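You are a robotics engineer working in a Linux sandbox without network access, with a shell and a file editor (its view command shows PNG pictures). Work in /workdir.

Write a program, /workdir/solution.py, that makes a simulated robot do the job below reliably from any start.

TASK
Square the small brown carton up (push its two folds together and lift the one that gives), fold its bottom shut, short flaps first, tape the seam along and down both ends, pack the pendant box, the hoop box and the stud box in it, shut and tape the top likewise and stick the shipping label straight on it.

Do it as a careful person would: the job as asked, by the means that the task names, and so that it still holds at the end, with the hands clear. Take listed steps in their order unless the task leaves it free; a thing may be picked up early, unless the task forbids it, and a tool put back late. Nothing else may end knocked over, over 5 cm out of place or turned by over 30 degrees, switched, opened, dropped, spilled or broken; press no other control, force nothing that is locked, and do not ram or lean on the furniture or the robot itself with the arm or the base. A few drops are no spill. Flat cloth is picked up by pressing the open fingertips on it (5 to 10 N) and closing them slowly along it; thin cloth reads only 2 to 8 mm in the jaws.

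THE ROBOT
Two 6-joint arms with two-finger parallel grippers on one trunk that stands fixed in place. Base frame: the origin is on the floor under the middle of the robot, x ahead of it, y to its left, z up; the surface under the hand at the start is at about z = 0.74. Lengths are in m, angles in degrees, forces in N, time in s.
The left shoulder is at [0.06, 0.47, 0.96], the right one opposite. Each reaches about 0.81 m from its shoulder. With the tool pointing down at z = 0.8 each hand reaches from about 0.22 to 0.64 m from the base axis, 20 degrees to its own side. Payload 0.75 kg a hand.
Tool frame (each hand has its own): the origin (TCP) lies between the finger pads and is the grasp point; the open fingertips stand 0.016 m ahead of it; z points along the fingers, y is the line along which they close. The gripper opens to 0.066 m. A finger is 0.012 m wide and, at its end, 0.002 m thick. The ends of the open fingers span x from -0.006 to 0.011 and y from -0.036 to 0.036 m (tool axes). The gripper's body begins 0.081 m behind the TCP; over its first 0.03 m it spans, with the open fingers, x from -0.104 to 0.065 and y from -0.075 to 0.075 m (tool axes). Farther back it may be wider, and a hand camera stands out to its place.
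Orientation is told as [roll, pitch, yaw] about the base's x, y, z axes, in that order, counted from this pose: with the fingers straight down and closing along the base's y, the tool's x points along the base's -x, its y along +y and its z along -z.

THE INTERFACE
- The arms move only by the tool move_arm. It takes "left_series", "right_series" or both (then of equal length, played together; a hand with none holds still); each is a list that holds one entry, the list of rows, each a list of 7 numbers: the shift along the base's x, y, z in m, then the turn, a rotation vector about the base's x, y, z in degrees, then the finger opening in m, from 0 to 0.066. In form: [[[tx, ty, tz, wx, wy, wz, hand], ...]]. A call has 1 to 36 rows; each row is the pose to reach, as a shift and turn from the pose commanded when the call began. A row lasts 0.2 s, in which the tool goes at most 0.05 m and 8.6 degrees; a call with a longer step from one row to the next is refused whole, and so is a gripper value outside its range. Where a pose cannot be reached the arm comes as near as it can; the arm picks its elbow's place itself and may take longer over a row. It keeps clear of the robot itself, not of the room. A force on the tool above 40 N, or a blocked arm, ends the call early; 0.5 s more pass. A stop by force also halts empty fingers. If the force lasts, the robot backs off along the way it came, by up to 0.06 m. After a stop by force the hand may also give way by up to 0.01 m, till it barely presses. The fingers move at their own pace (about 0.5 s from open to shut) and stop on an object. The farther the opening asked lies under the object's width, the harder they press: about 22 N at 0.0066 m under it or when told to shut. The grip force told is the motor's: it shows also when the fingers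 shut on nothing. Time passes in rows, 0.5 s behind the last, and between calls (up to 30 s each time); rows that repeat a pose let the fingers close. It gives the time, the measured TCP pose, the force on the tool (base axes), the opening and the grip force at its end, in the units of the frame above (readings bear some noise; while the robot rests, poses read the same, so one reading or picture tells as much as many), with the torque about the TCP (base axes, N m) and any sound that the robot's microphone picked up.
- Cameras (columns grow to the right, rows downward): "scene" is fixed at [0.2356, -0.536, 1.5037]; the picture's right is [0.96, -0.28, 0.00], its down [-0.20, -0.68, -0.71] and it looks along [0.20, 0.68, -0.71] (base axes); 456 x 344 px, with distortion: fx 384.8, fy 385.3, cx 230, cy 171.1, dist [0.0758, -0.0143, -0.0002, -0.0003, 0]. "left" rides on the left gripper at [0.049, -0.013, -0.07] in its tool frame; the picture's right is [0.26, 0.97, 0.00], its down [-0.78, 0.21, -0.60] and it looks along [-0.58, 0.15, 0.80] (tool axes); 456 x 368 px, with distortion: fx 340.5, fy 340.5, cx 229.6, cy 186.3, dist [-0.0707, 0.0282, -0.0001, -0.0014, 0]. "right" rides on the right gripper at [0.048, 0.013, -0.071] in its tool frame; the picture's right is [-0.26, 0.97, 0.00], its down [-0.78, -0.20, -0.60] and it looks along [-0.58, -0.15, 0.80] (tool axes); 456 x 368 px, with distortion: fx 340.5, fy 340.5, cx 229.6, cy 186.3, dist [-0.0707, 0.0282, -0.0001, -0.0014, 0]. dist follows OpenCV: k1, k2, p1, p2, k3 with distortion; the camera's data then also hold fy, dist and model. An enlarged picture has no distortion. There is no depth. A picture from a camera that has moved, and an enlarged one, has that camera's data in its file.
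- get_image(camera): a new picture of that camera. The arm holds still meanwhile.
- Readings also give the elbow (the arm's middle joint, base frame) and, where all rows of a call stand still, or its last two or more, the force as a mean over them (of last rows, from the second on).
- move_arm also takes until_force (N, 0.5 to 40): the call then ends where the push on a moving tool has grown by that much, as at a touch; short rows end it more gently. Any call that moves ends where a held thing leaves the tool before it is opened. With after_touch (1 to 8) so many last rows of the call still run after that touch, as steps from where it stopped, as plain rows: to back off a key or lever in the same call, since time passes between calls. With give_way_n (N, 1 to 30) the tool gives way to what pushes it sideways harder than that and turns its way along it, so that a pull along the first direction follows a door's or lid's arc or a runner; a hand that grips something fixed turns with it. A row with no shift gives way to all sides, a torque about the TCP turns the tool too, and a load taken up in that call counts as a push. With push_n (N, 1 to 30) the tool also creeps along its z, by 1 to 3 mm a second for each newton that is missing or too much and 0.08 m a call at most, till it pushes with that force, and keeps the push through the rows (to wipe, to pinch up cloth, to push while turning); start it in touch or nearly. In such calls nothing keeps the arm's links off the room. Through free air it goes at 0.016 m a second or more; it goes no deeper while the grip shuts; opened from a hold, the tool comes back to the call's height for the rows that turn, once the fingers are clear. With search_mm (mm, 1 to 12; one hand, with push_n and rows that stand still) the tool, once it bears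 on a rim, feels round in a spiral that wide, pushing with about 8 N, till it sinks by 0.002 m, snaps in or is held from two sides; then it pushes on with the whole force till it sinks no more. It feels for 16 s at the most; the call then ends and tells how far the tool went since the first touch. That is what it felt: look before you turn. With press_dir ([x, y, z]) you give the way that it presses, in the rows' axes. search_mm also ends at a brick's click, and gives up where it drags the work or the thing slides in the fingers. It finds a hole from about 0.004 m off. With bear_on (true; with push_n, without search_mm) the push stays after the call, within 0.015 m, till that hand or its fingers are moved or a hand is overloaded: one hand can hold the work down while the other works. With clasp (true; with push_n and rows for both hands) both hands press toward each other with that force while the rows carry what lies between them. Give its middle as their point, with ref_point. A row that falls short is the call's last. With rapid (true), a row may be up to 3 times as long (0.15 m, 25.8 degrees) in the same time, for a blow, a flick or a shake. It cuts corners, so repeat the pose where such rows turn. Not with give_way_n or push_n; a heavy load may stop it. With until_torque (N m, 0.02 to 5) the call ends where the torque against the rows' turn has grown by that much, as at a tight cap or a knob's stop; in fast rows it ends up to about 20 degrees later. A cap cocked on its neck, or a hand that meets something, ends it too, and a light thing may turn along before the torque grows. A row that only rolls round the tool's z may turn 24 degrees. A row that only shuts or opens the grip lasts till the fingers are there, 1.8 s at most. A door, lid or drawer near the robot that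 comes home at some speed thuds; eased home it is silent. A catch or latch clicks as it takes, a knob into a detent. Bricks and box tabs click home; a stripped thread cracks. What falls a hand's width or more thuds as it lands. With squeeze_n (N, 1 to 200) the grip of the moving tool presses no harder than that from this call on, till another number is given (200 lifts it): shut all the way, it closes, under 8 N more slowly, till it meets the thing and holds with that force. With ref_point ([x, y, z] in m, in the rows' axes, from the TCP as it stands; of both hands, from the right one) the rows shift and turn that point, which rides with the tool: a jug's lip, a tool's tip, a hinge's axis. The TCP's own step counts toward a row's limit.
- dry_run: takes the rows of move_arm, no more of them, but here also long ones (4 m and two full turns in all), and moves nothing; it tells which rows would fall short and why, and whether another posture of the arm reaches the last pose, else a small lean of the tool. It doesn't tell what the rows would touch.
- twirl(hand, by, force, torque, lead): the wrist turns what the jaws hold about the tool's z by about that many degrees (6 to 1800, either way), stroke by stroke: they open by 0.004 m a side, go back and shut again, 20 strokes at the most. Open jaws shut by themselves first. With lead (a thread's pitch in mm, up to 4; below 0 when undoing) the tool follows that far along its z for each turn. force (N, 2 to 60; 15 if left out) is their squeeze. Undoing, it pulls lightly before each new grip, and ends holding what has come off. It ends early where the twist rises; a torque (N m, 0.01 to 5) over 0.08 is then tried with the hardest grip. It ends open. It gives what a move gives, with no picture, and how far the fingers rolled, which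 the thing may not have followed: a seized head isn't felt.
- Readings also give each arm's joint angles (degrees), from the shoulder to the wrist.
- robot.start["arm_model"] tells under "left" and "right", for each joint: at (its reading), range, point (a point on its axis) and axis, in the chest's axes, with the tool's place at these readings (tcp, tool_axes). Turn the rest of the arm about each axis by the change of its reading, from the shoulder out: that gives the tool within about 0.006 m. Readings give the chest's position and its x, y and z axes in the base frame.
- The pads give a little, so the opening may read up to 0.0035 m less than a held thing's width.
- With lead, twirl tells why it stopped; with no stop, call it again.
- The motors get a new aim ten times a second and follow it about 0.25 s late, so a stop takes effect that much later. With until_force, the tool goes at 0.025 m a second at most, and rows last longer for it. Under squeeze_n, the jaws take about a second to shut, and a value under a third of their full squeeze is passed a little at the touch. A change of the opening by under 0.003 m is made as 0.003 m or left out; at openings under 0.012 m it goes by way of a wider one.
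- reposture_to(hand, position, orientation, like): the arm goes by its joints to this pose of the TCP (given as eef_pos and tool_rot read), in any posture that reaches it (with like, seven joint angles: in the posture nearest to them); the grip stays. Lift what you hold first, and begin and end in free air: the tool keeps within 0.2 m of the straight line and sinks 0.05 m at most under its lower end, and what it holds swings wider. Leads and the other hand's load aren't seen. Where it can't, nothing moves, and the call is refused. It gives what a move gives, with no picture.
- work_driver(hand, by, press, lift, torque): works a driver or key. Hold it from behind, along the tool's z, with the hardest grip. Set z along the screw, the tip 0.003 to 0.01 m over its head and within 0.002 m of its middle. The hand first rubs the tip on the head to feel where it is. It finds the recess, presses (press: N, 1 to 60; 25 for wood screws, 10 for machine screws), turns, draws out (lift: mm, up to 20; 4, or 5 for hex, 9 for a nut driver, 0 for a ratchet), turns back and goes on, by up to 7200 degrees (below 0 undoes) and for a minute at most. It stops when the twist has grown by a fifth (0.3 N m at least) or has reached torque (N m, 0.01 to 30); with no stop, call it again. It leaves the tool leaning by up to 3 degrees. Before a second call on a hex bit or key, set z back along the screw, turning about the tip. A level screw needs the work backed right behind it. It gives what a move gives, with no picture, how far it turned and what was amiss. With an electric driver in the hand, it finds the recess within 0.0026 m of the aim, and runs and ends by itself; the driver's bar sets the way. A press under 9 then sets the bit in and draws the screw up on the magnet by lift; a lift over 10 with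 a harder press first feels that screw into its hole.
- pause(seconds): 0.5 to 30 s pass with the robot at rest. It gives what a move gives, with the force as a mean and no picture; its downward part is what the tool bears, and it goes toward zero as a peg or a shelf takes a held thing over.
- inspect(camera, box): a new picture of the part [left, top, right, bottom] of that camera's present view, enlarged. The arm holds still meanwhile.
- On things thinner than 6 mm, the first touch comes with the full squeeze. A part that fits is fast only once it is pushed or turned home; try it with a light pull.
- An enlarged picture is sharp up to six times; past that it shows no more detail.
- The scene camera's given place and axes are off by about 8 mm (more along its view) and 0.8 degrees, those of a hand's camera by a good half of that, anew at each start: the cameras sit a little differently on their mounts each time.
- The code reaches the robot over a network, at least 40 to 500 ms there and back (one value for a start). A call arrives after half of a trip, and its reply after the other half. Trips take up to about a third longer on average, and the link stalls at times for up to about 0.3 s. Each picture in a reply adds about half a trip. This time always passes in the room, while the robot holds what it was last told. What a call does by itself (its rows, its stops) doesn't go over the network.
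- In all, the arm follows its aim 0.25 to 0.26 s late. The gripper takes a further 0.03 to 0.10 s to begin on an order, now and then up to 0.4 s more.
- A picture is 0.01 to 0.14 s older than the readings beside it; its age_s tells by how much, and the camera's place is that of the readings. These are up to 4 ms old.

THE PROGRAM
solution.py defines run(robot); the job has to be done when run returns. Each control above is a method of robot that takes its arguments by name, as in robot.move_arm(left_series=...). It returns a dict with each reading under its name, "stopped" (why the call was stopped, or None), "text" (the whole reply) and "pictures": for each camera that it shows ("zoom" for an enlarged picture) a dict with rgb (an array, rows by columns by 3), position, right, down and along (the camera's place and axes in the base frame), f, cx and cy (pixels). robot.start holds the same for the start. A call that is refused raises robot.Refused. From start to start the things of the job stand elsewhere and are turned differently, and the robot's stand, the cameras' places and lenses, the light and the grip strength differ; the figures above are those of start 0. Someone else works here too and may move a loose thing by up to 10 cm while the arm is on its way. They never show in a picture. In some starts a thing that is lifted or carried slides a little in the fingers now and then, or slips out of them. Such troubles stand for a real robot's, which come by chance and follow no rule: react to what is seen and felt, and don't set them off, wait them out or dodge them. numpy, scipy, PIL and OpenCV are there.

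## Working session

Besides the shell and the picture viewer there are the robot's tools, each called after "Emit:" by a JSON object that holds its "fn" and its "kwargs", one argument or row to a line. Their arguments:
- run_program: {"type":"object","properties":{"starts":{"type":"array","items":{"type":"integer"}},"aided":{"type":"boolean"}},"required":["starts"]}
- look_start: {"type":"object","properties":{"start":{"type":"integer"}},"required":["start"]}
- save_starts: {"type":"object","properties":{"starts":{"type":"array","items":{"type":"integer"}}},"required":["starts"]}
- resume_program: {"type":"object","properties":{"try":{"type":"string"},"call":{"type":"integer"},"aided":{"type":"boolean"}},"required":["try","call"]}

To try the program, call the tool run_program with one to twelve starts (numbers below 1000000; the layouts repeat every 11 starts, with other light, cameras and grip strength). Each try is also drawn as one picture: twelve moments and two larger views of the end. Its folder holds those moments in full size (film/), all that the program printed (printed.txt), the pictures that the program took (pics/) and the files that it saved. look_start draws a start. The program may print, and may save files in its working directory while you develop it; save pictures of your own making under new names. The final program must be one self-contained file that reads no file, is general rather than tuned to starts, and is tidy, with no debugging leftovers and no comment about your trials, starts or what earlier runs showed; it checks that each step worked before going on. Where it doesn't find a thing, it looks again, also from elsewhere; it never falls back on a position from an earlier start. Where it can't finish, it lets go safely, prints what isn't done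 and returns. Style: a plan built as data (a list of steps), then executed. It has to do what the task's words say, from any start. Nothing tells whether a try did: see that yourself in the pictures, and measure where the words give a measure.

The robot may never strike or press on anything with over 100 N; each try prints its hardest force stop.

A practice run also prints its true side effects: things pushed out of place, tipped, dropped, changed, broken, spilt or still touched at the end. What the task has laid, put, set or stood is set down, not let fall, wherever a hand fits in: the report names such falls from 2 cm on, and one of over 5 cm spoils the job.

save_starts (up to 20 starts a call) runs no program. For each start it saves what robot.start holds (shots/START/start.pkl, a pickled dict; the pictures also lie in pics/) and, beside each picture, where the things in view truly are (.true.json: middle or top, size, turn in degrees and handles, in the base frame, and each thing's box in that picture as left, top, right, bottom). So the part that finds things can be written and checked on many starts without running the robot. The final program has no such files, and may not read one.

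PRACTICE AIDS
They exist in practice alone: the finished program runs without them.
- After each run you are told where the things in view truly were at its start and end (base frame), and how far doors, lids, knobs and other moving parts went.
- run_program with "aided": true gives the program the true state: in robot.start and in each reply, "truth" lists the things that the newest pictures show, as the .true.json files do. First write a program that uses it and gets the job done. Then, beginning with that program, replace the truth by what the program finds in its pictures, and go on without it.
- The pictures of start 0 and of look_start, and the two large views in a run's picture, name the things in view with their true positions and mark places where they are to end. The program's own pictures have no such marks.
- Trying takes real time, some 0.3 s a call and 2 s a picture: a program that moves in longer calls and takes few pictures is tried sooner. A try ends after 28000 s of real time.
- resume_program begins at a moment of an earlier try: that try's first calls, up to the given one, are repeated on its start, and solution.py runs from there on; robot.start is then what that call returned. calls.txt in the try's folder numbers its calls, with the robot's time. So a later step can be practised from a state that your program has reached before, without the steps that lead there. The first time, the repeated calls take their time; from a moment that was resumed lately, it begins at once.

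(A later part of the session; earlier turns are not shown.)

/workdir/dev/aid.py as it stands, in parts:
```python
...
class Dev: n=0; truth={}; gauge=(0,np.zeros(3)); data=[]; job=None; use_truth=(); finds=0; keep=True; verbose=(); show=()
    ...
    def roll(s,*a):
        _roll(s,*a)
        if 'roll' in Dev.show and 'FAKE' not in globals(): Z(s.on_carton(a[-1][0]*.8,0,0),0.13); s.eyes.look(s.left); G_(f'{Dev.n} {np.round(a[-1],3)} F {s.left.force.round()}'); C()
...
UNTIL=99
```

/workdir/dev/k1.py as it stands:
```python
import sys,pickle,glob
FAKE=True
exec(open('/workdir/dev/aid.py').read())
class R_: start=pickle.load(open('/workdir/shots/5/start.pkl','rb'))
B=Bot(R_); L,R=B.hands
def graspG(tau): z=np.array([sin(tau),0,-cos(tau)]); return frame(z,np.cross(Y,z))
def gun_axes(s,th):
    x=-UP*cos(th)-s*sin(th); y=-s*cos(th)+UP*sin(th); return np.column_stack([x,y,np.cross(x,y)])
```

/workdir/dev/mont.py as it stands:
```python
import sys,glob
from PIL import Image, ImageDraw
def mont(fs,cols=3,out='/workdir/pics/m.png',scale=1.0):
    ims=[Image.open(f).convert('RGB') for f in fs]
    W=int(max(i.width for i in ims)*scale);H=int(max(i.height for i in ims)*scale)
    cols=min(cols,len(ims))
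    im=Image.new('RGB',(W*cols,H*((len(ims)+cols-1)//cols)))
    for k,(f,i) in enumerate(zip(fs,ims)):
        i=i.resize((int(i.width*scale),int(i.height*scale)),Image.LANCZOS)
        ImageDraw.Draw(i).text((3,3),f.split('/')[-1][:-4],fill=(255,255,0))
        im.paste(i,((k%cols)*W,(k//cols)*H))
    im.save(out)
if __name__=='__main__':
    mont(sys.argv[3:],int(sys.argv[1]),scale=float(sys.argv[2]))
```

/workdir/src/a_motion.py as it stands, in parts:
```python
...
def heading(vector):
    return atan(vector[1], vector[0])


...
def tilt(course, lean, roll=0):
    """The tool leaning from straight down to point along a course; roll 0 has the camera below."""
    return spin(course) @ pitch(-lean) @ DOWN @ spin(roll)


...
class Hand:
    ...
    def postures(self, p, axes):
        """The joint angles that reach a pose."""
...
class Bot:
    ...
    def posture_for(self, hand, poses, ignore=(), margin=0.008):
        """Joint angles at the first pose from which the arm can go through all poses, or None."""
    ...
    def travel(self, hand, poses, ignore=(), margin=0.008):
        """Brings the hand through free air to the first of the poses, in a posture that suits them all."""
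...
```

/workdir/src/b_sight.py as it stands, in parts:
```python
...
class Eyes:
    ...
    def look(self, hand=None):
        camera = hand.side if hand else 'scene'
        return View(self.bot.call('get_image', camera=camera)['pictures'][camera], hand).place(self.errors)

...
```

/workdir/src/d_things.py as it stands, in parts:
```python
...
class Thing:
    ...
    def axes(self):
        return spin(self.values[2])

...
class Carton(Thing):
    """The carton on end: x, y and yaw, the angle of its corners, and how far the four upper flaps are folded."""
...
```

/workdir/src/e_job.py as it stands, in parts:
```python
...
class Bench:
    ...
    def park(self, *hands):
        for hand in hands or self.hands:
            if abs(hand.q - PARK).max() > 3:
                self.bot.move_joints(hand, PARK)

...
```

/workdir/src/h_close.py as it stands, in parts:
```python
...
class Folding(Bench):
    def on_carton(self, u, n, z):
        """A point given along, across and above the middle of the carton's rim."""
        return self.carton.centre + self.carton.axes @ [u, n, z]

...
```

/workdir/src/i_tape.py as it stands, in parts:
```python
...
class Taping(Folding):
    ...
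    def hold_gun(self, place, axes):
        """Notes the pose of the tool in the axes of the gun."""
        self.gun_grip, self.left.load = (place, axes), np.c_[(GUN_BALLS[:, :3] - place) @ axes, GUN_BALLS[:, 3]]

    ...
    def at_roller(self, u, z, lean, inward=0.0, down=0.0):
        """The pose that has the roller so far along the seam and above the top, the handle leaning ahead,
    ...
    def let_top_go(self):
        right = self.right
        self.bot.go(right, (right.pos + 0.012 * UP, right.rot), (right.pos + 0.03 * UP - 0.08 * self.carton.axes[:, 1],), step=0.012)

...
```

View /workdir/pics/m.png

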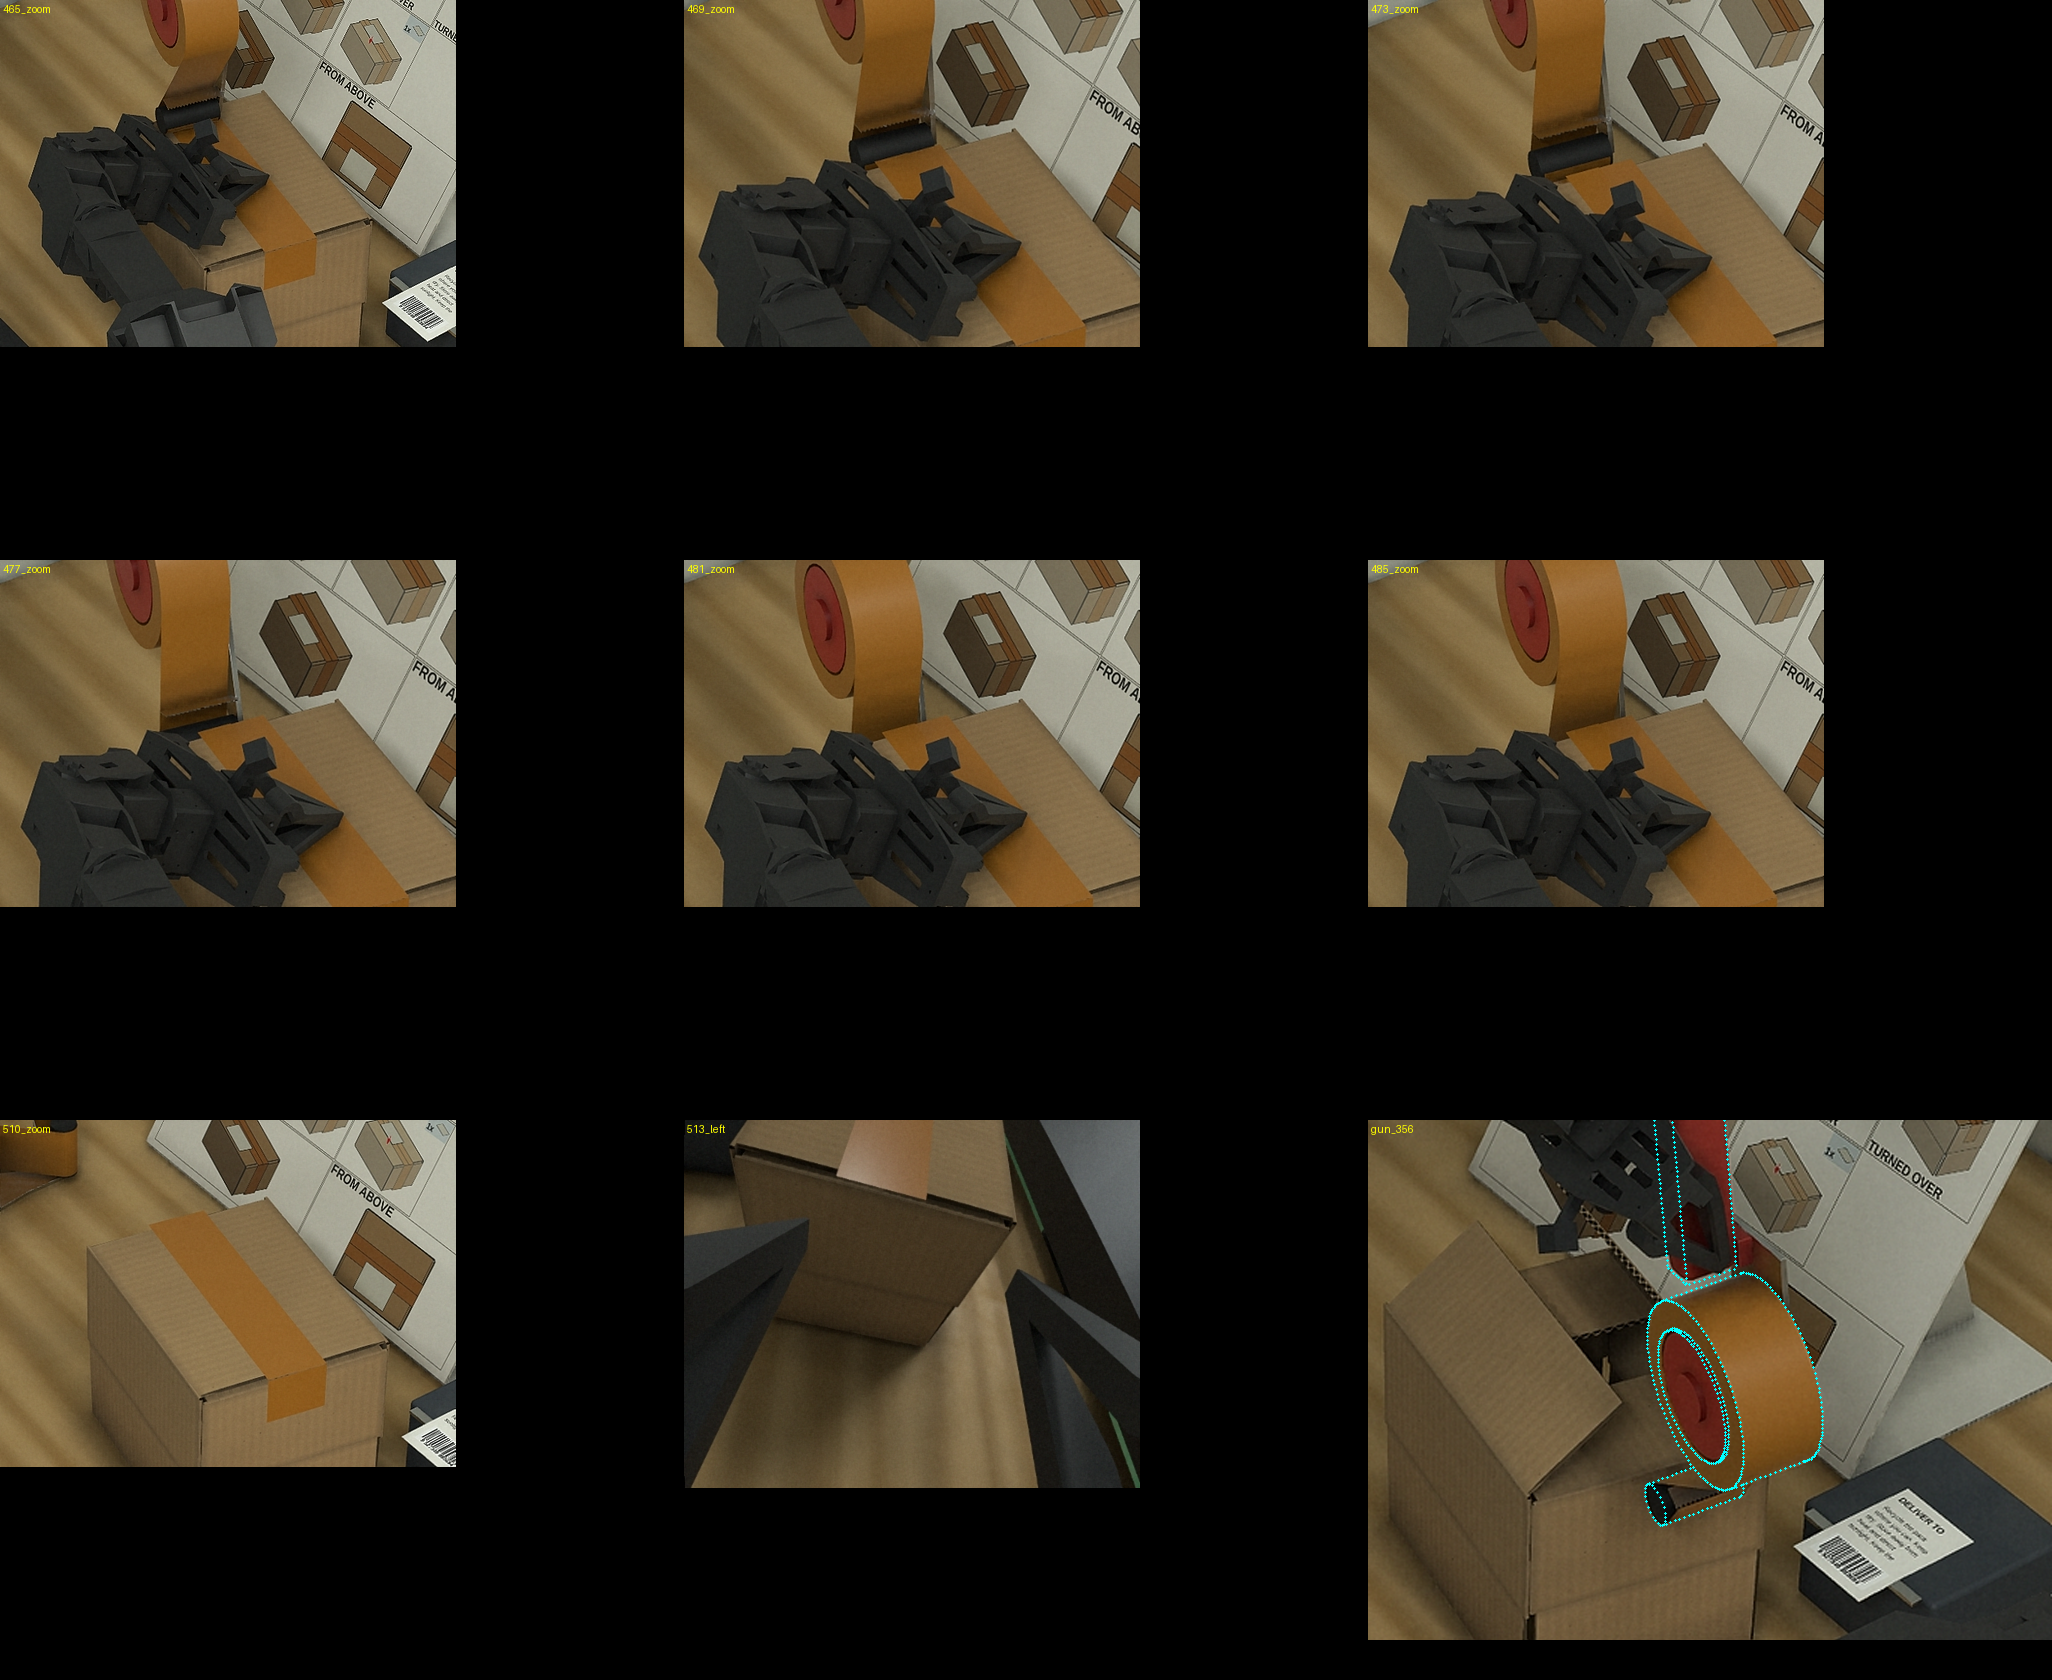

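```bash
cd /workdir && cut -c1-200 runs/057_start7/printed.txt | grep -v "^ *carton\|flap" | tail -42; cut -c1-200 runs/055_start7/printed.txt | grep -v "flap" | tail -22
```

```text
  t315 c [0.376 0.107 0.861] yaw -103 uz 0.00 vz -1.00 nz -0.00 phi 87 bB:90 fB:90 lB:90 rB:90
r [ 0.351 -0.011  0.863] lag [2 1 1] F [-7 -8  4] w 0.0660
   # heard: rip
(-0.065, -0.014, 55) roller u -0.0497 n 0.0003 z 0.0122 G [-6.  4.  0.] l [0.427 0.299 1.042] lag [ 5  0 11] F [1 1 6] w 0.0222
  t337 c [0.377 0.11  0.861] yaw -103 uz 0.00 vz -1.00 nz -0.00 phi 87 bB:90 fB:90 lB:90 rB:90
   # heard: rip
(-0.1, -0.014, 60) roller u -0.0835 n 0.0012 z 0.0113 G [-6.  4. -1.] l [0.437 0.341 1.027] lag [ 4 -3  8] F [-5 -2  3] w 0.0227
  t340 c [0.377 0.11  0.861] yaw -103 uz 0.00 vz -1.00 nz -0.00 phi 87 bB:90 fB:90 lB:90 rB:90
== mark edge call 279 t 339.6
   # heard: rip
(-0.122, -0.008, 63) roller u -0.1200 n 0.0012 z -0.0056 G [-0.  2. -1.] l [0.444 0.371 1.019] lag [5 0 1] F [-4 -3 -2] w 0.0217
  t342 c [0.377 0.11  0.861] yaw -102 uz 0.00 vz -1.00 nz -0.00 phi 87 bB:90 fB:90 lB:90 rB:90
(-0.122, -0.014, 65) roller u -0.1203 n -0.0005 z -0.0131 G [-0.  2. -1.] l [0.443 0.375 1.006] lag [ 4  0 -1] F [ 0 -2  1] w 0.0217
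  t344 c [0.377 0.11  0.861] yaw -102 uz 0.00 vz -1.00 nz -0.00 phi 87 bB:90 fB:90 lB:90 rB:90
   # heard: rip
(-0.105, -0.03, 65) roller u -0.1165 n 0.0012 z -0.0344 G [ 2.  2. -0.] l [0.442 0.368 0.989] lag [ 6 10 -1] F [1 6 1] w 0.0220
  t345 c [0.374 0.11  0.861] yaw -101 uz -0.00 vz -1.00 nz -0.00 phi 87 bB:90 fB:90 lB:90 rB:90
   # heard: rip
(-0.095, -0.055, 65) roller u -0.1180 n 0.0014 z -0.0693 G [ 5.  1. -1.] l [0.442 0.362 0.963] lag [ 8 13 -2] F [2 7 0] w 0.0225
  t348 c [0.374 0.11  0.861] yaw -101 uz -0.00 vz -1.00 nz -0.00 phi 87 bB:90 fB:90 lB:90 rB:90
== mark wall call 289 t 347.7
(-0.095, -0.055, 55) roller u -0.1178 n -0.0015 z -0.0660 G [ 6.  1. -2.] l [0.437 0.337 0.991] lag [8 9 1] F [  1   6 -10] w 0.0227
  t350 c [0.374 0.11  0.861] yaw -101 uz -0.00 vz -1.00 nz -0.00 phi 87 bB:90 fB:90 lB:90 rB:90
(-0.095, -0.055, 48) roller u -0.1170 n -0.0034 z -0.0640 G [ 6.  1. -1.] l [0.43  0.319 1.006] lag [5 8 1] F [ 2  5 -9] w 0.0227
  t352 c [0.374 0.11  0.861] yaw -101 uz -0.00 vz -1.00 nz -0.00 phi 87 bB:90 fB:90 lB:90 rB:90
   # heard: snap
(-0.1, -0.055, 42) roller u -0.1188 n -0.0021 z -0.0598 G [ 5.  1. -1.] l [0.428 0.306 1.019] lag [6 7 3] F [ 1  4 -6] w 0.0227
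  t354 c [0.374 0.11  0.861] yaw -101 uz -0.00 vz -1.00 nz -0.00 phi 87 bB:90 fB:90 lB:90 rB:90
(-0.14, -0.055, 45) roller u -0.1478 n -0.0005 z -0.0647 G [4. 1. 0.] l [0.436 0.345 1.009] lag [ 2 -1 -1] F [-7 -1 -3] w 0.0225
  t357 c [0.374 0.11  0.861] yaw -101 uz 0.00 vz -1.00 nz -0.00 phi 87 bB:90 fB:90 lB:90 rB:90
(-0.18, -0.0, 45) roller u -0.1851 n 0.0012 z -0.0048 G [ 3.  0. -1.] l [0.444 0.384 1.067] lag [ 1 -2  1] F [ 1 -2 -9] w 0.0225
  t361 c [0.374 0.11  0.861] yaw -101 uz 0.00 vz -1.00 nz -0.00 phi 87 bB:90 fB:90 lB:90 rB:90
(0.085, -0.018, 8, 0.022) roller u 0.1156 n -0.0002 z -0.0178 G [-4.  3. -1.] l [ 0.359 -0.003  1.081] lag [-17 -13   1] F [  1 -17  -3] w 0.0220
  t292 c [0.379 0.107 0.861] yaw -103 uz 0.00 vz -1.00 nz -0.00 phi 87 bB:90 fB:90 lB:90 rB:90
   # heard: rip
(0.085, -0.004, 9, 0.022) roller u 0.1108 n 0.0052 z 0.0038 G [-4.  3. -0.] l [0.365 0.003 1.101] lag [-12 -10   7] F [-1 -5 -7] w 0.0220
  t293 c [0.379 0.107 0.861] yaw -103 uz -0.00 vz -1.00 nz -0.00 phi 87 bB:90 fB:90 lB:90 rB:90
(0.092, 0.008, 10, 0.018) roller u 0.0978 n 0.0081 z 0.0118 G [-0.  1.  1.] l [0.367 0.009 1.111] lag [-5 -1  5] F [ 0 -2 -8] w 0.0220
  t295 c [0.379 0.107 0.861] yaw -103 uz -0.00 vz -1.00 nz -0.00 phi 87 bB:90 fB:90 lB:90 rB:90
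(0.094, 0.014, 12, 0.01) roller u 0.0972 n -0.0011 z 0.0132 G [0. 2. 1.] l [0.362 0.015 1.112] lag [-3 -1  0] F [  4 -13  -1] w 0.0217
  t296 c [0.379 0.107 0.861] yaw -103 uz -0.00 vz -1.00 nz -0.00 phi 87 bB:90 fB:90 lB:90 rB:90
(0.088, -0.012, 14, 0.005) roller u 0.0964 n 0.0035 z 0.0112 G [-2. -0. -1.] l [0.361 0.029 1.11 ] lag [-2 -1 24] F [ 2 -7  6] w 0.0217
  t299 c [0.379 0.107 0.861] yaw -103 uz -0.00 vz -1.00 nz -0.00 phi 87 bB:90 bt:5 fB:90 lB:90 rB:90
   # heard: rip
(0.05, -0.014, 22, 0.005) roller u 0.0639 n 0.0009 z 0.0117 G [-3.  1. -1.] l [0.375 0.09  1.105] lag [-3 -2 24] F [ 2 -6  6] w 0.0217
  t303 c [0.378 0.107 0.861] yaw -103 uz -0.00 vz -1.00 nz -0.00 phi 87 bB:90 bt:4 fB:90 lB:90 rB:90
== mark ontop call 250 t 302.6
   # heard: rip, rip
(0.0, -0.014, 22) roller u 0.0135 n -0.0032 z 0.0116 G [-3.  1.  0.] l [0.382 0.141 1.106] lag [-3 -1 25] F [ 2 -7  6] w 0.0217
  t311 c [0.377 0.107 0.861] yaw -103 uz -0.00 vz -1.00 nz -0.00 phi 87 bB:90 bt:4 fB:90 lB:90 rB:90
   # heard: rip, rip, rip
(-0.07, -0.014, 22) roller u -0.0552 n -0.0024 z 0.0116 G [-3.  1.  0.] l [0.397 0.207 1.106] lag [-4 -3 25] F [ 0 -6  6] w 0.0217
  t315 c [0.377 0.107 0.861] yaw -103 uz -0.00 vz -1.00 nz -0.00 phi 87 bB:90 bt:4 fB:90 lB:90 rB:90
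== mark mid call 258 t 314.8
```

```bash
cd /workdir
cat > dev/x.py <<'E'
Dev.show=('roll',); UNTIL=14
def end(s):
    def r(*a): s.roll(*a)
    r((-0.08,0.0,50),(-0.095,0.0,58)); r((-0.11,0.003,61)); r((-0.122,-0.003,63)); r((-0.128,-0.012,63))
    for z in (-0.028,-0.018,-0.008):
        s.bot.go(s.left,s.at_roller(-0.128,z,63),step=0.01); s.bot.heard=''
        r((-0.087,z,63)); r((-0.087,z-0.028,63))
        if 'rip' in s.bot.heard: break
        s.bot.go(s.left,s.at_roller(-0.128,z-0.028,63),step=0.01)
Job.end_tape=end
E
sed -i "s/        if 'roll' in Dev.show and 'FAKE' not in globals(): Z(s.on_carton(a\[-1\]\[0\]\*.8,0,0),0.13); s.eyes.look(s.left); G_(\(.*\)); C()/        if 'roll' in Dev.show and 'FAKE' not in globals(): Z(s.on_carton(a[-1][0]*.8,0,0.05),0.2); G_(\1)/" dev/aid.py; grep -n "'roll' in" dev/aid.py
```

```text
136:        if 'roll' in Dev.show and 'FAKE' not in globals(): Z(s.on_carton(a[-1][0]*.8,0,0.05),0.2); G_(f'{Dev.n} {np.round(a[-1],3)} F {s.left.force.round()}')
```

Emit:
{"fn": "resume_program", "kwargs": {
  "try": "082_start16",
  "call": 416,
  "aided": true
}}

```text
start 16: the program ran to its end; ended at 572 s after 15 calls; force stops 0; side effects: order carton back bottom is still touched; tape gun is still touched; picture: runs/083_start16/film.png
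truly, at the start (base frame, m): pendant box middle [0.284, -0.09, 0.757], turned -120.0 degrees; small brown carton inside top [0.28, 0.275, 0.818], turned -90.0 degrees; hoop box middle [0.411, -0.108, 0.757], turned -144.0 degrees; stud box middle [0.503, 0.13, 0.757], turned 129.0 degrees; shipping label middle [0.513, -0.05, 0.815], turned -90.0 degrees; small brown carton left top flap middle [0.4, 0.3, 0.748], turned to 0.0 degrees (shut 90.0, open 0.0); small brown carton front top flap middle [0.404, 0.275, 0.742], turned to 0.0 degrees (shut 90.0, open 0.0); small brown carton left wall middle [0.32, 0.3, 0.748], turned to 2.0 degrees (shut 90.0, open 0.0); small brown carton left bottom flap middle [0.24, 0.3, 0.748], turned to 0.0 degrees (shut 90.0, open 0.0); small brown carton back top flap middle [0.404, 0.125, 0.751], turned to 0.0 degrees (shut 90.0, open 0.0); red tape gun middle [0.354, 0.504, 0.769], turned 10.0 degrees; small brown carton back wall middle [0.32, 0.125, 0.751], turned to 178.0 degrees (shut 90.0, open 0.0); small brown carton right top flap middle [0.4, 0.1, 0.744], turned to -0.0 degrees (shut 90.0, open 0.0); small brown carton right wall middle [0.32, 0.1, 0.744], turned to 2.0 degrees (shut 90.0, open 0.0); small brown carton back bottom flap middle [0.236, 0.125, 0.751], turned to 0.0 degrees (shut 90.0, open 0.0); leaflet middle [0.689, 0.28, 0.873], turned -90.0 degrees
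truly, at the end (base frame, m): small brown carton middle [0.322, 0.115, 0.861], turned -101.0 degrees; pendant box middle [0.296, -0.595, 0.757], turned -89.0 degrees; hoop box middle [0.297, -0.488, 0.757], turned -89.0 degrees; stud box middle [0.297, -0.378, 0.757], turned 92.0 degrees; shipping label middle [0.513, -0.05, 0.815], turned -90.0 degrees; small brown carton right bottom flap middle [0.386, 0.038, 0.903], turned to 90.0 degrees (shut 90.0, open 0.0); small brown carton back bottom flap middle [0.436, 0.093, 0.907], turned to 90.3 degrees (shut 90.0, open 0.0); small brown carton front bottom flap middle [0.36, 0.108, 0.907], turned to 90.1 degrees (shut 90.0, open 0.0); red tape gun middle [0.432, 0.3, 0.956], turned -100.0 degrees; small brown carton right wall middle [0.379, 0.0, 0.861], turned to 89.8 degrees (shut 90.0, open 0.0); small brown carton back wall middle [0.473, 0.086, 0.861], turned to 90.2 degrees (shut 90.0, open 0.0); small brown carton left wall middle [0.417, 0.201, 0.861], turned to 89.8 degrees (shut 90.0, open 0.0); small brown carton right top flap middle [0.379, 0.0, 0.781], turned to -0.0 degrees (shut 90.0, open 0.0); small brown carton left top flap middle [0.417, 0.201, 0.781], turned to 0.0 degrees (shut 90.0, open 0.0); label feeder middle [0.551, -0.05, 0.777], turned -90.0 degrees; leaflet middle [0.689, 0.28, 0.873], turned -90.0 degrees
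truly, parts that move: small brown carton left top flap turns from 90 (shut) to 0 (open) degrees: 0 at the start, 0 to 0 on the way, 0 at the end; small brown carton front top flap turns from 90 (shut) to 0 (open) degrees: 0 at the start, 0 to 3.3 on the way, 3.2 at the end; small brown carton left wall turns from 90 (shut) to 0 (open) degrees: 2 at the start, 2 to 89.8 on the way, 89.8 at the end; small brown carton left bottom flap turns from 90 (shut) to 0 (open) degrees: 0 at the start, 0 to 90 on the way, 89.8 at the end; small brown carton back top flap turns from 90 (shut) to 0 (open) degrees: 0 at the start, 0 to 0 on the way, 0 at the end; small brown carton back wall turns from 90 (shut) to 0 (open) degrees: 178 at the start, 90.2 to 178 on the way, 90.2 at the end; small brown carton right top flap turns from 90 (shut) to 0 (open) degrees: -0 at the start, -0 to -0 on the way, -0 at the end; small brown carton right wall turns from 90 (shut) to 0 (open) degrees: 2 at the start, 2 to 89.8 on the way, 89.8 at the end
resumed 082_start16/mark_13_55 0.03
   # 418 heard: rip
   419 [-0.095  0.    58.   ] F [ 0. -1.  3.] roller [-91   0  12] err [-4  9 -6] [1 2 2] th 59 age 0
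   421 [-0.11   0.003 61.   ] F [ 2. -1.  0.] roller [-112  -10    0] err [-2 10 -4] [1 1 2] th 59 age 0
   423 [-0.122 -0.003 63.   ] F [-2. -1. -1.] roller [-125  -10   -6] err [-1  8 -3] [0 1 2] th 61 age 0
   425 [-0.128 -0.012 63.   ] F [-7. -2. -2.] roller [-130   -8  -14] err [-1  7 -4] [0 1 2] th 61 age 0
   # 427 heard: rip
   428 [-0.087 -0.028 63.   ] F [ 9.  7. -6.] roller [-113    2  -47] err [ 9  5 10] [ 1 -5  1] th 55 age 0
   430 [-0.087 -0.056 63.   ] F [2. 5. 0.] roller [-112   -1  -74] err [9 5 9] [ 1 -4  0] th 55 age 0
== 14 ('end_tape',) done: call 431 t 572
```

```bash
cd /workdir && cat > dev/look.py <<'E'
def far_look(s):
    if 'FAKE' in globals(): return
    Z(s.carton.centre,.15); K=s.carton
    for lean in (70,60,50):
        A=tilt(heading(K.axes[:,0]),lean,180); p=s.on_carton(-.104,0,-.02)-A@(0.2*SIGHT+LENS)
        if s.bot.posture_for(s.left,[(p,A)]) is not None: s.bot.travel(s.left,[(p,A,OPEN)]); s.eyes.look(s.left); s.park(); break
_lg=Job.lay_gun
def lg(s): _lg(s); far_look(s)
Job.lay_gun=lg
E
cat > dev/x.py <<'E'
Dev.show=('roll',); exec(open('/workdir/dev/look.py').read())
def end(s):
    def r(*a): s.roll(*a)
    r((-0.08,0.0,50),(-0.095,0.0,58)); r((-0.11,0.003,61),(-0.122,-0.003,63),(-0.128,-0.012,63))
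    z=-0.028
    s.bot.go(s.left,s.at_roller(-0.128,z,63),step=0.01); s.bot.heard=''
    r((-0.087,z,63)); r((-0.087,z-0.015,63)); r((-0.087,z-0.015,50)); r((-0.087,z-0.015,38))
    s.bot.fly(s.left, s.at_roller(-0.15, -0.04, 42), s.at_roller(-0.19, 0.03, 42), step=0.012)
    s.let_top_go(); s.park(s.right)
Job.end_tape=end
E
cat > dev/t.sh <<'E'
#!/bin/bash
# t.sh : nothing; placeholder
E
```

```text
(no output)
```

Emit:
{"fn": "resume_program", "kwargs": {
  "try": "082_start16",
  "call": 416,
  "aided": true
}}

```text
start 16: the program ran to its end; ended at 611 s after 36 calls; force stops 0; side effects: none; picture: runs/084_start16/film.png
truly, at the start (base frame, m): pendant box middle [0.284, -0.09, 0.757], turned -120.0 degrees; small brown carton inside top [0.28, 0.275, 0.818], turned -90.0 degrees; hoop box middle [0.411, -0.108, 0.757], turned -144.0 degrees; stud box middle [0.503, 0.13, 0.757], turned 129.0 degrees; shipping label middle [0.513, -0.05, 0.815], turned -90.0 degrees; small brown carton left top flap middle [0.4, 0.3, 0.748], turned to 0.0 degrees (shut 90.0, open 0.0); small brown carton front top flap middle [0.404, 0.275, 0.742], turned to 0.0 degrees (shut 90.0, open 0.0); small brown carton left wall middle [0.32, 0.3, 0.748], turned to 2.0 degrees (shut 90.0, open 0.0); small brown carton left bottom flap middle [0.24, 0.3, 0.748], turned to 0.0 degrees (shut 90.0, open 0.0); small brown carton back top flap middle [0.404, 0.125, 0.751], turned to 0.0 degrees (shut 90.0, open 0.0); red tape gun middle [0.354, 0.504, 0.769], turned 10.0 degrees; small brown carton back wall middle [0.32, 0.125, 0.751], turned to 178.0 degrees (shut 90.0, open 0.0); small brown carton right top flap middle [0.4, 0.1, 0.744], turned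 to -0.0 degrees (shut 90.0, open 0.0); small brown carton right wall middle [0.32, 0.1, 0.744], turned to 2.0 degrees (shut 90.0, open 0.0); small brown carton back bottom flap middle [0.236, 0.125, 0.751], turned to 0.0 degrees (shut 90.0, open 0.0); leaflet middle [0.689, 0.28, 0.873], turned -90.0 degrees
truly, at the end (base frame, m): small brown carton middle [0.321, 0.115, 0.861], turned -101.0 degrees; pendant box middle [0.296, -0.595, 0.757], turned -89.0 degrees; small brown carton inside top [0.396, 0.101, 0.901], turned -101.0 degrees; hoop box middle [0.297, -0.488, 0.757], turned -89.0 degrees; stud box middle [0.297, -0.378, 0.757], turned 92.0 degrees; shipping label middle [0.513, -0.05, 0.815], turned -90.0 degrees; red tape gun middle [0.36, 0.506, 0.769], turned 18.0 degrees; hook bar middle [0.447, -0.52, 0.748], turned -90.0 degrees; small brown carton left wall middle [0.415, 0.201, 0.861], turned to 89.8 degrees (shut 90.0, open 0.0); black fan pendant middle [0.455, -0.315, 0.77], turned -90.0 degrees; small brown carton left bottom flap middle [0.408, 0.163, 0.903], turned to 90.0 degrees (shut 90.0, open 0.0); gold fan pendant middle [0.491, -0.315, 0.77], turned -90.0 degrees; small brown carton left top flap middle [0.415, 0.201, 0.782], turned to 0.0 degrees (shut 90.0, open 0.0); small brown carton front bottom flap middle [0.358, 0.108, 0.907], turned to 90.1 degrees (shut 90.0, open 0.0); copper fan pendant middle [0.527, -0.315, 0.77], turned -90.0 degrees; rack foot middle [0.555, -0.52, 0.859], turned -90.0 degrees
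truly, parts that move: small brown carton left top flap turns from 90 (shut) to 0 (open) degrees: 0 at the start, 0 to 0 on the way, 0 at the end; small brown carton front top flap turns from 90 (shut) to 0 (open) degrees: 0 at the start, 0 to 1.8 on the way, 1.8 at the end; small brown carton left wall turns from 90 (shut) to 0 (open) degrees: 2 at the start, 2 to 89.8 on the way, 89.8 at the end; small brown carton left bottom flap turns from 90 (shut) to 0 (open) degrees: 0 at the start, 0 to 90 on the way, 90 at the end; small brown carton back top flap turns from 90 (shut) to 0 (open) degrees: 0 at the start, 0 to 1.6 on the way, 1.6 at the end; small brown carton back wall turns from 90 (shut) to 0 (open) degrees: 178 at the start, 90.2 to 178 on the way, 90.2 at the end; small brown carton right top flap turns from 90 (shut) to 0 (open) degrees: -0 at the start, -0 to -0 on the way, -0 at the end; small brown carton right wall turns from 90 (shut) to 0 (open) degrees: 2 at the start, 2 to 89.8 on the way, 89.8 at the end
resumed 082_start16/mark_13_55 0.03
   # 418 heard: rip
   419 [-0.095  0.    58.   ] F [ 0. -1.  3.] roller [-91   0  12] err [-4  8 -7] [1 2 2] th 59 age 0
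   421 [-0.128 -0.012 63.   ] F [ 1. -1.  0.] roller [-130   -9  -14] err [-1  8 -4] [0 1 2] th 61 age 0
   # 423 heard: rip
   424 [-0.087 -0.028 63.   ] F [ 9.  7. -7.] roller [-112    0  -46] err [ 9  5 10] [ 1 -5  0] th 55 age 0
   426 [-0.087 -0.043 63.   ] F [2. 6. 1.] roller [-113    0  -62] err [10  3 10] [ 0 -5  0] th 55 age 0
   428 [-0.087 -0.043 50.   ] F [  2.   5. -10.] roller [-113   -3  -53] err [12  4  7] [ 1 -5  0] th 43 age 0
   # 429 heard: snap
   430 [-0.087 -0.043 38.   ] F [  3.   4. -10.] roller [-117   -2  -49] err [12  3  5] [ 1 -5  0] th 31 age 0
== 14 ('end_tape',) done: call 436 t 586
  f32 tape g sl q0.74 [0.393 0.523] [18] err [1, 0, 0] 1s
== 15 ('lay_gun',) done: call 452 t 611
```

```bash
cd /workdir && D=$(ls -d runs/* | tail -1); python3 dev/mont.py 2 1 $(ls $D/pics/*zoom.png | tail -1) $(ls $D/pics/*left.png | tail -1)
```

```text
(no output)
```

View /workdir/pics/m.png

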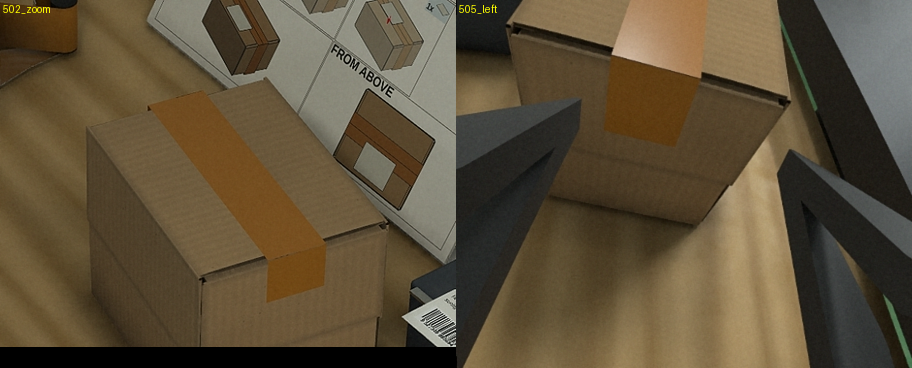

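```bash
cd /workdir && cat > /tmp/t1.py <<'E'
exec(open('/workdir/dev/k1.py').read())
J=object.__new__(Job); J.bot=B; J.left,J.right=J.hands=B.hands; J.carton=Carton('carton'); J.aside=0
J.hold_gun(PINCH - TIP * tilt(0, 52, 180)[:, 2], tilt(0, 52, 180))
for legs,x in ((True,.395),(False,.395),(True,.43)):
  J.carton.legs=legs; J.carton.values=np.r_[x,.1,-101,90,90,90,90,90]
  for st in ((WALL,-.04,8,1,0),(.09,RADIUS,14,0,1),(0,RADIUS,24,0,1),(-.09,RADIUS,55,0,1),(-WALL,-.03,63,-1,0),(-WALL,-.045,45,-1,0)):
    p0=J.at_roller(*st[:3]); qs=L.postures(*p0); L.q=max(qs,key=lambda q:q[4]); p=J.at_roller(*st)
    f=lambda p:(p[0]+p[1]@J.gun_grip[1].T@(ROLLER-J.gun_grip[0]))@J.carton.axes
    print(legs,st,L.q.round(),(1000*(f(p)-f(p0))).round(1))
E
python3 /tmp/t1.py
```

```text
True (0.1165, -0.04, 8, 1, 0) [ 66.  27.  59. -29.  67.  63.] [-7.5  3.2 -0.4]
True (0.09, 0.0125, 14, 0, 1) [ 61.  16.  67. -23.  64.  59.] [-0.9 -1.1 -2. ]
True (0, 0.0125, 24, 0, 1) [45. -4. 96. -6. 45. 45.] [-1.5 -1.2 -2.3]
True (-0.09, 0.0125, 55, 0, 1) [ -1. -10. 122.  73.  53. -32.] [-1.9 -0.6 -3.2]
True (-0.1165, -0.03, 63, -1, 0) [-11.   2. 127.  84.  63. -52.] [ 4.4 -2.3  1.7]
True (-0.1165, -0.045, 45, -1, 0) [  2.  -9. 125.  67.  44. -35.] [ 5.6 -2.4  1.8]
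False (0.1165, -0.04, 8, 1, 0) [ 66.  28.  72. -32.  55.  71.] [-7.8  3.1 -0.6]
False (0.09, 0.0125, 14, 0, 1) [ 61.  16.  81. -27.  51.  66.] [-1.1 -1.1 -2. ]
False (0, 0.0125, 24, 0, 1) [ 45.  -2. 108.  -8.  31.  48.] [-1.7 -1.4 -2.2]
False (-0.09, 0.0125, 55, 0, 1) [ -1.  -2. 130.  85.  50. -52.] [-2.  -0.6 -3.1]
False (-0.1165, -0.03, 63, -1, 0) [-11.  13. 131.  92.  62. -69.] [ 4.4 -2.3  1.7]
False (-0.1165, -0.045, 45, -1, 0) [  2.  -0. 132.  84.  40. -58.] [ 5.7 -2.2  1.9]
True (0.1165, -0.04, 8, 1, 0) [ 62.  31.  52. -26.  68.  58.] [-8.   3.4 -0.4]
True (0.09, 0.0125, 14, 0, 1) [ 57.  20.  60. -20.  65.  54.] [-0.9 -1.2 -2.1]
True (0, 0.0125, 24, 0, 1) [41.  0. 90. -2. 45. 39.] [-1.5 -1.3 -2.3]
True (-0.09, 0.0125, 55, 0, 1) [ -1.  -3. 115.  72.  53. -32.] [-1.9 -0.6 -3.3]
True (-0.1165, -0.03, 63, -1, 0) [-10.   7. 120.  84.  62. -49.] [ 4.9 -2.4  1.7]
True (-0.1165, -0.045, 45, -1, 0) [  2.  -3. 118.  66.  45. -34.] [ 6.1 -2.5  1.8]
```

```bash
cd /workdir && ls dev/old | tr '\n' ' '; cat dev/old/x06[67]*.py 2>/dev/null; cut -c1-170 runs/066_start7/printed.txt | tail -22; cut -c1-170 runs/067_start7/printed.txt | tail -22;  cut -c1-170 runs/068_start7/printed.txt | tail -22
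```

```text
aid.py b_old.py ba.py core.py design.py fake.py fitarm.py fitk.py kin.py lib.py off.py st.py stages.py t1.py t2.py t3.py t4.py t6.py util.py x.py x0.py   t388 c [0.374 0.11  0.861] yaw -101 uz -0.00 vz -1.00 nz -0.00 phi 87 bB:90 fB:90 lB:90 rB:90
l [0.362 0.327 1.005] lag [ 2 -3  5] F [ 0  1 -4] w 0.0500 r [ 0.329 -0.348  1.004] lag [-1  2  4] F [ 1  2 -1] w 0.0660
  t399 c [0.391 0.198 0.861] yaw -90 uz -0.00 vz -1.00 nz -0.00 phi 87 bB:90 fB:90 rB:90
   label [ 0.57  -0.064  0.815] yaw -91.5 0 [0.814, 0.816] [0.06, 0.09, 0.0]
[ 57.57   47.562  83.382  94.296 -49.394  31.451]
r [ 0.526 -0.065  0.822] lag [-1  0 -3] F [-1 -2 -3] w 0.0240
== mark atlabel call 339 t 410.5
r [ 0.528 -0.064  0.83 ] lag [1 0 5] F [-4 -6  2] w 0.0000
   label [ 0.572 -0.064  0.822] yaw -91.5 0 [0.815, 0.83] [0.06, 0.09, 0.0]
r [ 0.525 -0.064  0.83 ] lag [ 3 -1  1] F [10 10 -5] w 0.0000
   label [ 0.568 -0.065  0.822] yaw -91.5 0 [0.815, 0.829] [0.06, 0.09, 0.0]
r [ 0.513 -0.062  0.836] lag [ 0  1 -5] F [ 8  9 -7] w 0.0000
   label [ 0.557 -0.062  0.825] yaw -91.5 11 [0.815, 0.836] [0.06, 0.09, 0.0]
r [ 0.503 -0.063  0.857] lag [ 0  0 -4] F [ 7  8 -5] w 0.0000
   label [ 0.543 -0.064  0.836] yaw -91.5 28 [0.815, 0.856] [0.06, 0.09, 0.0]
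r [ 0.483 -0.062  0.888] lag [ 0  0 -3] F [ 6  9 -5] w 0.0000
   label [ 0.521 -0.062  0.862] yaw -91.5 35 [0.837, 0.887] [0.06, 0.09, 0.0]
== mark label call 350 t 420.2
  t421 c [0.391 0.198 0.861] yaw -90 uz -0.00 vz -1.00 nz -0.00 phi 87 bB:90 fB:90 rB:90
[ 60.451  22.359  93.302 107.335 -54.687  12.968]
[57.642 44.036 56.557 55.362 34.745 23.659]
   label u -0.0092 n -0.0370 yaw -0.2 35 [0.919, 0.969] r [0.357 0.167 0.972] lag [3 0 0] F [4 3 4] w 0.0000
   label u -0.0083 n -0.0391 yaw 0.8 36 [0.91, 0.961] r [0.355 0.167 0.962] lag [ 1 -1  2] F [2 2 3] w 0.0000
   label u -0.0073 n -0.0421 yaw 0.8 25 [0.909, 0.948] r [0.351 0.162 0.95 ] lag [-2 -1 -3] F [ 9 14 -3] w 0.0000
   label u -0.0054 n -0.0451 yaw 0.8 18 [0.909, 0.939] r [0.349 0.159 0.941] lag [-4  1 -1] F [ 8 14 -3] w 0.0000
   label u -0.0044 n -0.0441 yaw 0.8 8 [0.909, 0.928] r [0.349 0.156 0.93 ] lag [-4  2  2] F [0 2 3] w 0.0000
   label u -0.0044 n -0.0451 yaw 0.8 0 [0.909, 0.92] r [0.349 0.156 0.922] lag [-4  2  5] F [0 2 4] w 0.0000
== mark laid call 370 t 438.1
   label u -0.0024 n -0.0452 yaw 0.8 1 [0.909, 0.918] r [0.349 0.156 0.925] lag [-4  3  8] F [-1  0  6] w 0.0110
   label u 0.0036 n -0.0463 yaw 0.8 4 [0.912, 0.917] r [0.348 0.15  0.925] lag [-5  5  8] F [ 6 12  0] w 0.0115
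   label u 0.0106 n -0.0474 yaw 1.8 4 [0.912, 0.917] r [0.347 0.142 0.925] lag [-6  5  8] F [ 5 11 -1] w 0.0115
   label u 0.0256 n -0.0478 yaw 1.8 4 [0.912, 0.917] r [0.347 0.127 0.925] lag [-6  4  8] F [ 6 11  0] w 0.0115
   label u 0.0715 n -0.0517 yaw 13.8 38 [0.909, 0.94] r [0.35  0.086 0.947] lag [-3  3  0] F [ 6 10 -4] w 0.0120
  t446 c [0.384 0.129 0.861] yaw -78 uz -0.00 vz -1.00 nz -0.00 phi 87 bB:90 fB:90 lB:90 rB:90
== mark left call 381 t 445.6
  t438 c [0.392 0.198 0.861] yaw -90 uz -0.00 vz -1.00 nz -0.00 phi 87 bB:90 fB:90 lB:90
l [0.358 0.236 0.927] lag [10 -2 19] F [-3  8 27] w 0.0305
l [0.354 0.198 0.926] lag [ 6 -6 22] F [-6 10 30] w 0.0305
   label u 0.0008 n -0.0355 yaw -0.4 0 [0.908, 0.92] r [0.358 0.151 0.921] lag [ 5 -2  4] F [3 2 4] w 0.0000
   label u 0.0018 n -0.0345 yaw -0.4 0 [0.908, 0.917] r [0.359 0.151 0.924] lag [ 6 -2  7] F [-1 -2  6] w 0.0110
   label u 0.0018 n -0.0345 yaw -0.4 0 [0.908, 0.916] r [0.355 0.148 0.924] lag [1 2 7] F [ 7 12  0] w 0.0115
   label u 0.0018 n -0.0345 yaw -0.4 0 [0.908, 0.914] r [0.351 0.141 0.924] lag [-3  4  7] F [ 7 12  0] w 0.0115
   label u 0.0018 n -0.0335 yaw -0.4 0 [0.908, 0.914] r [0.348 0.127 0.924] lag [-5  4  6] F [ 7 11 -2] w 0.0118
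   label u 0.0018 n -0.0335 yaw -0.4 0 [0.908, 0.913] r [0.347 0.107 0.923] lag [-6  4  6] F [ 6 10 -2] w 0.0118
   label u 0.0018 n -0.0335 yaw -0.4 0 [0.908, 0.913] r [0.351 0.064 0.949] lag [-2  1  2] F [ 6  8 -3] w 0.0120
  t460 c [0.404 0.192 0.861] yaw -91 uz 0.00 vz -1.00 nz 0.00 phi 88 bB:90 fB:90 ft:-7 lB:90 rB:90
l [0.355 0.167 0.926] lag [ 8 -5 21] F [-2  8 26] w 0.0302
   label u 0.0057 n -0.0396 yaw -0.4 0 [0.909, 0.909] r [0.35  0.063 0.949] lag [-3  0  2] F [ 4  4 -4] w 0.0120
```

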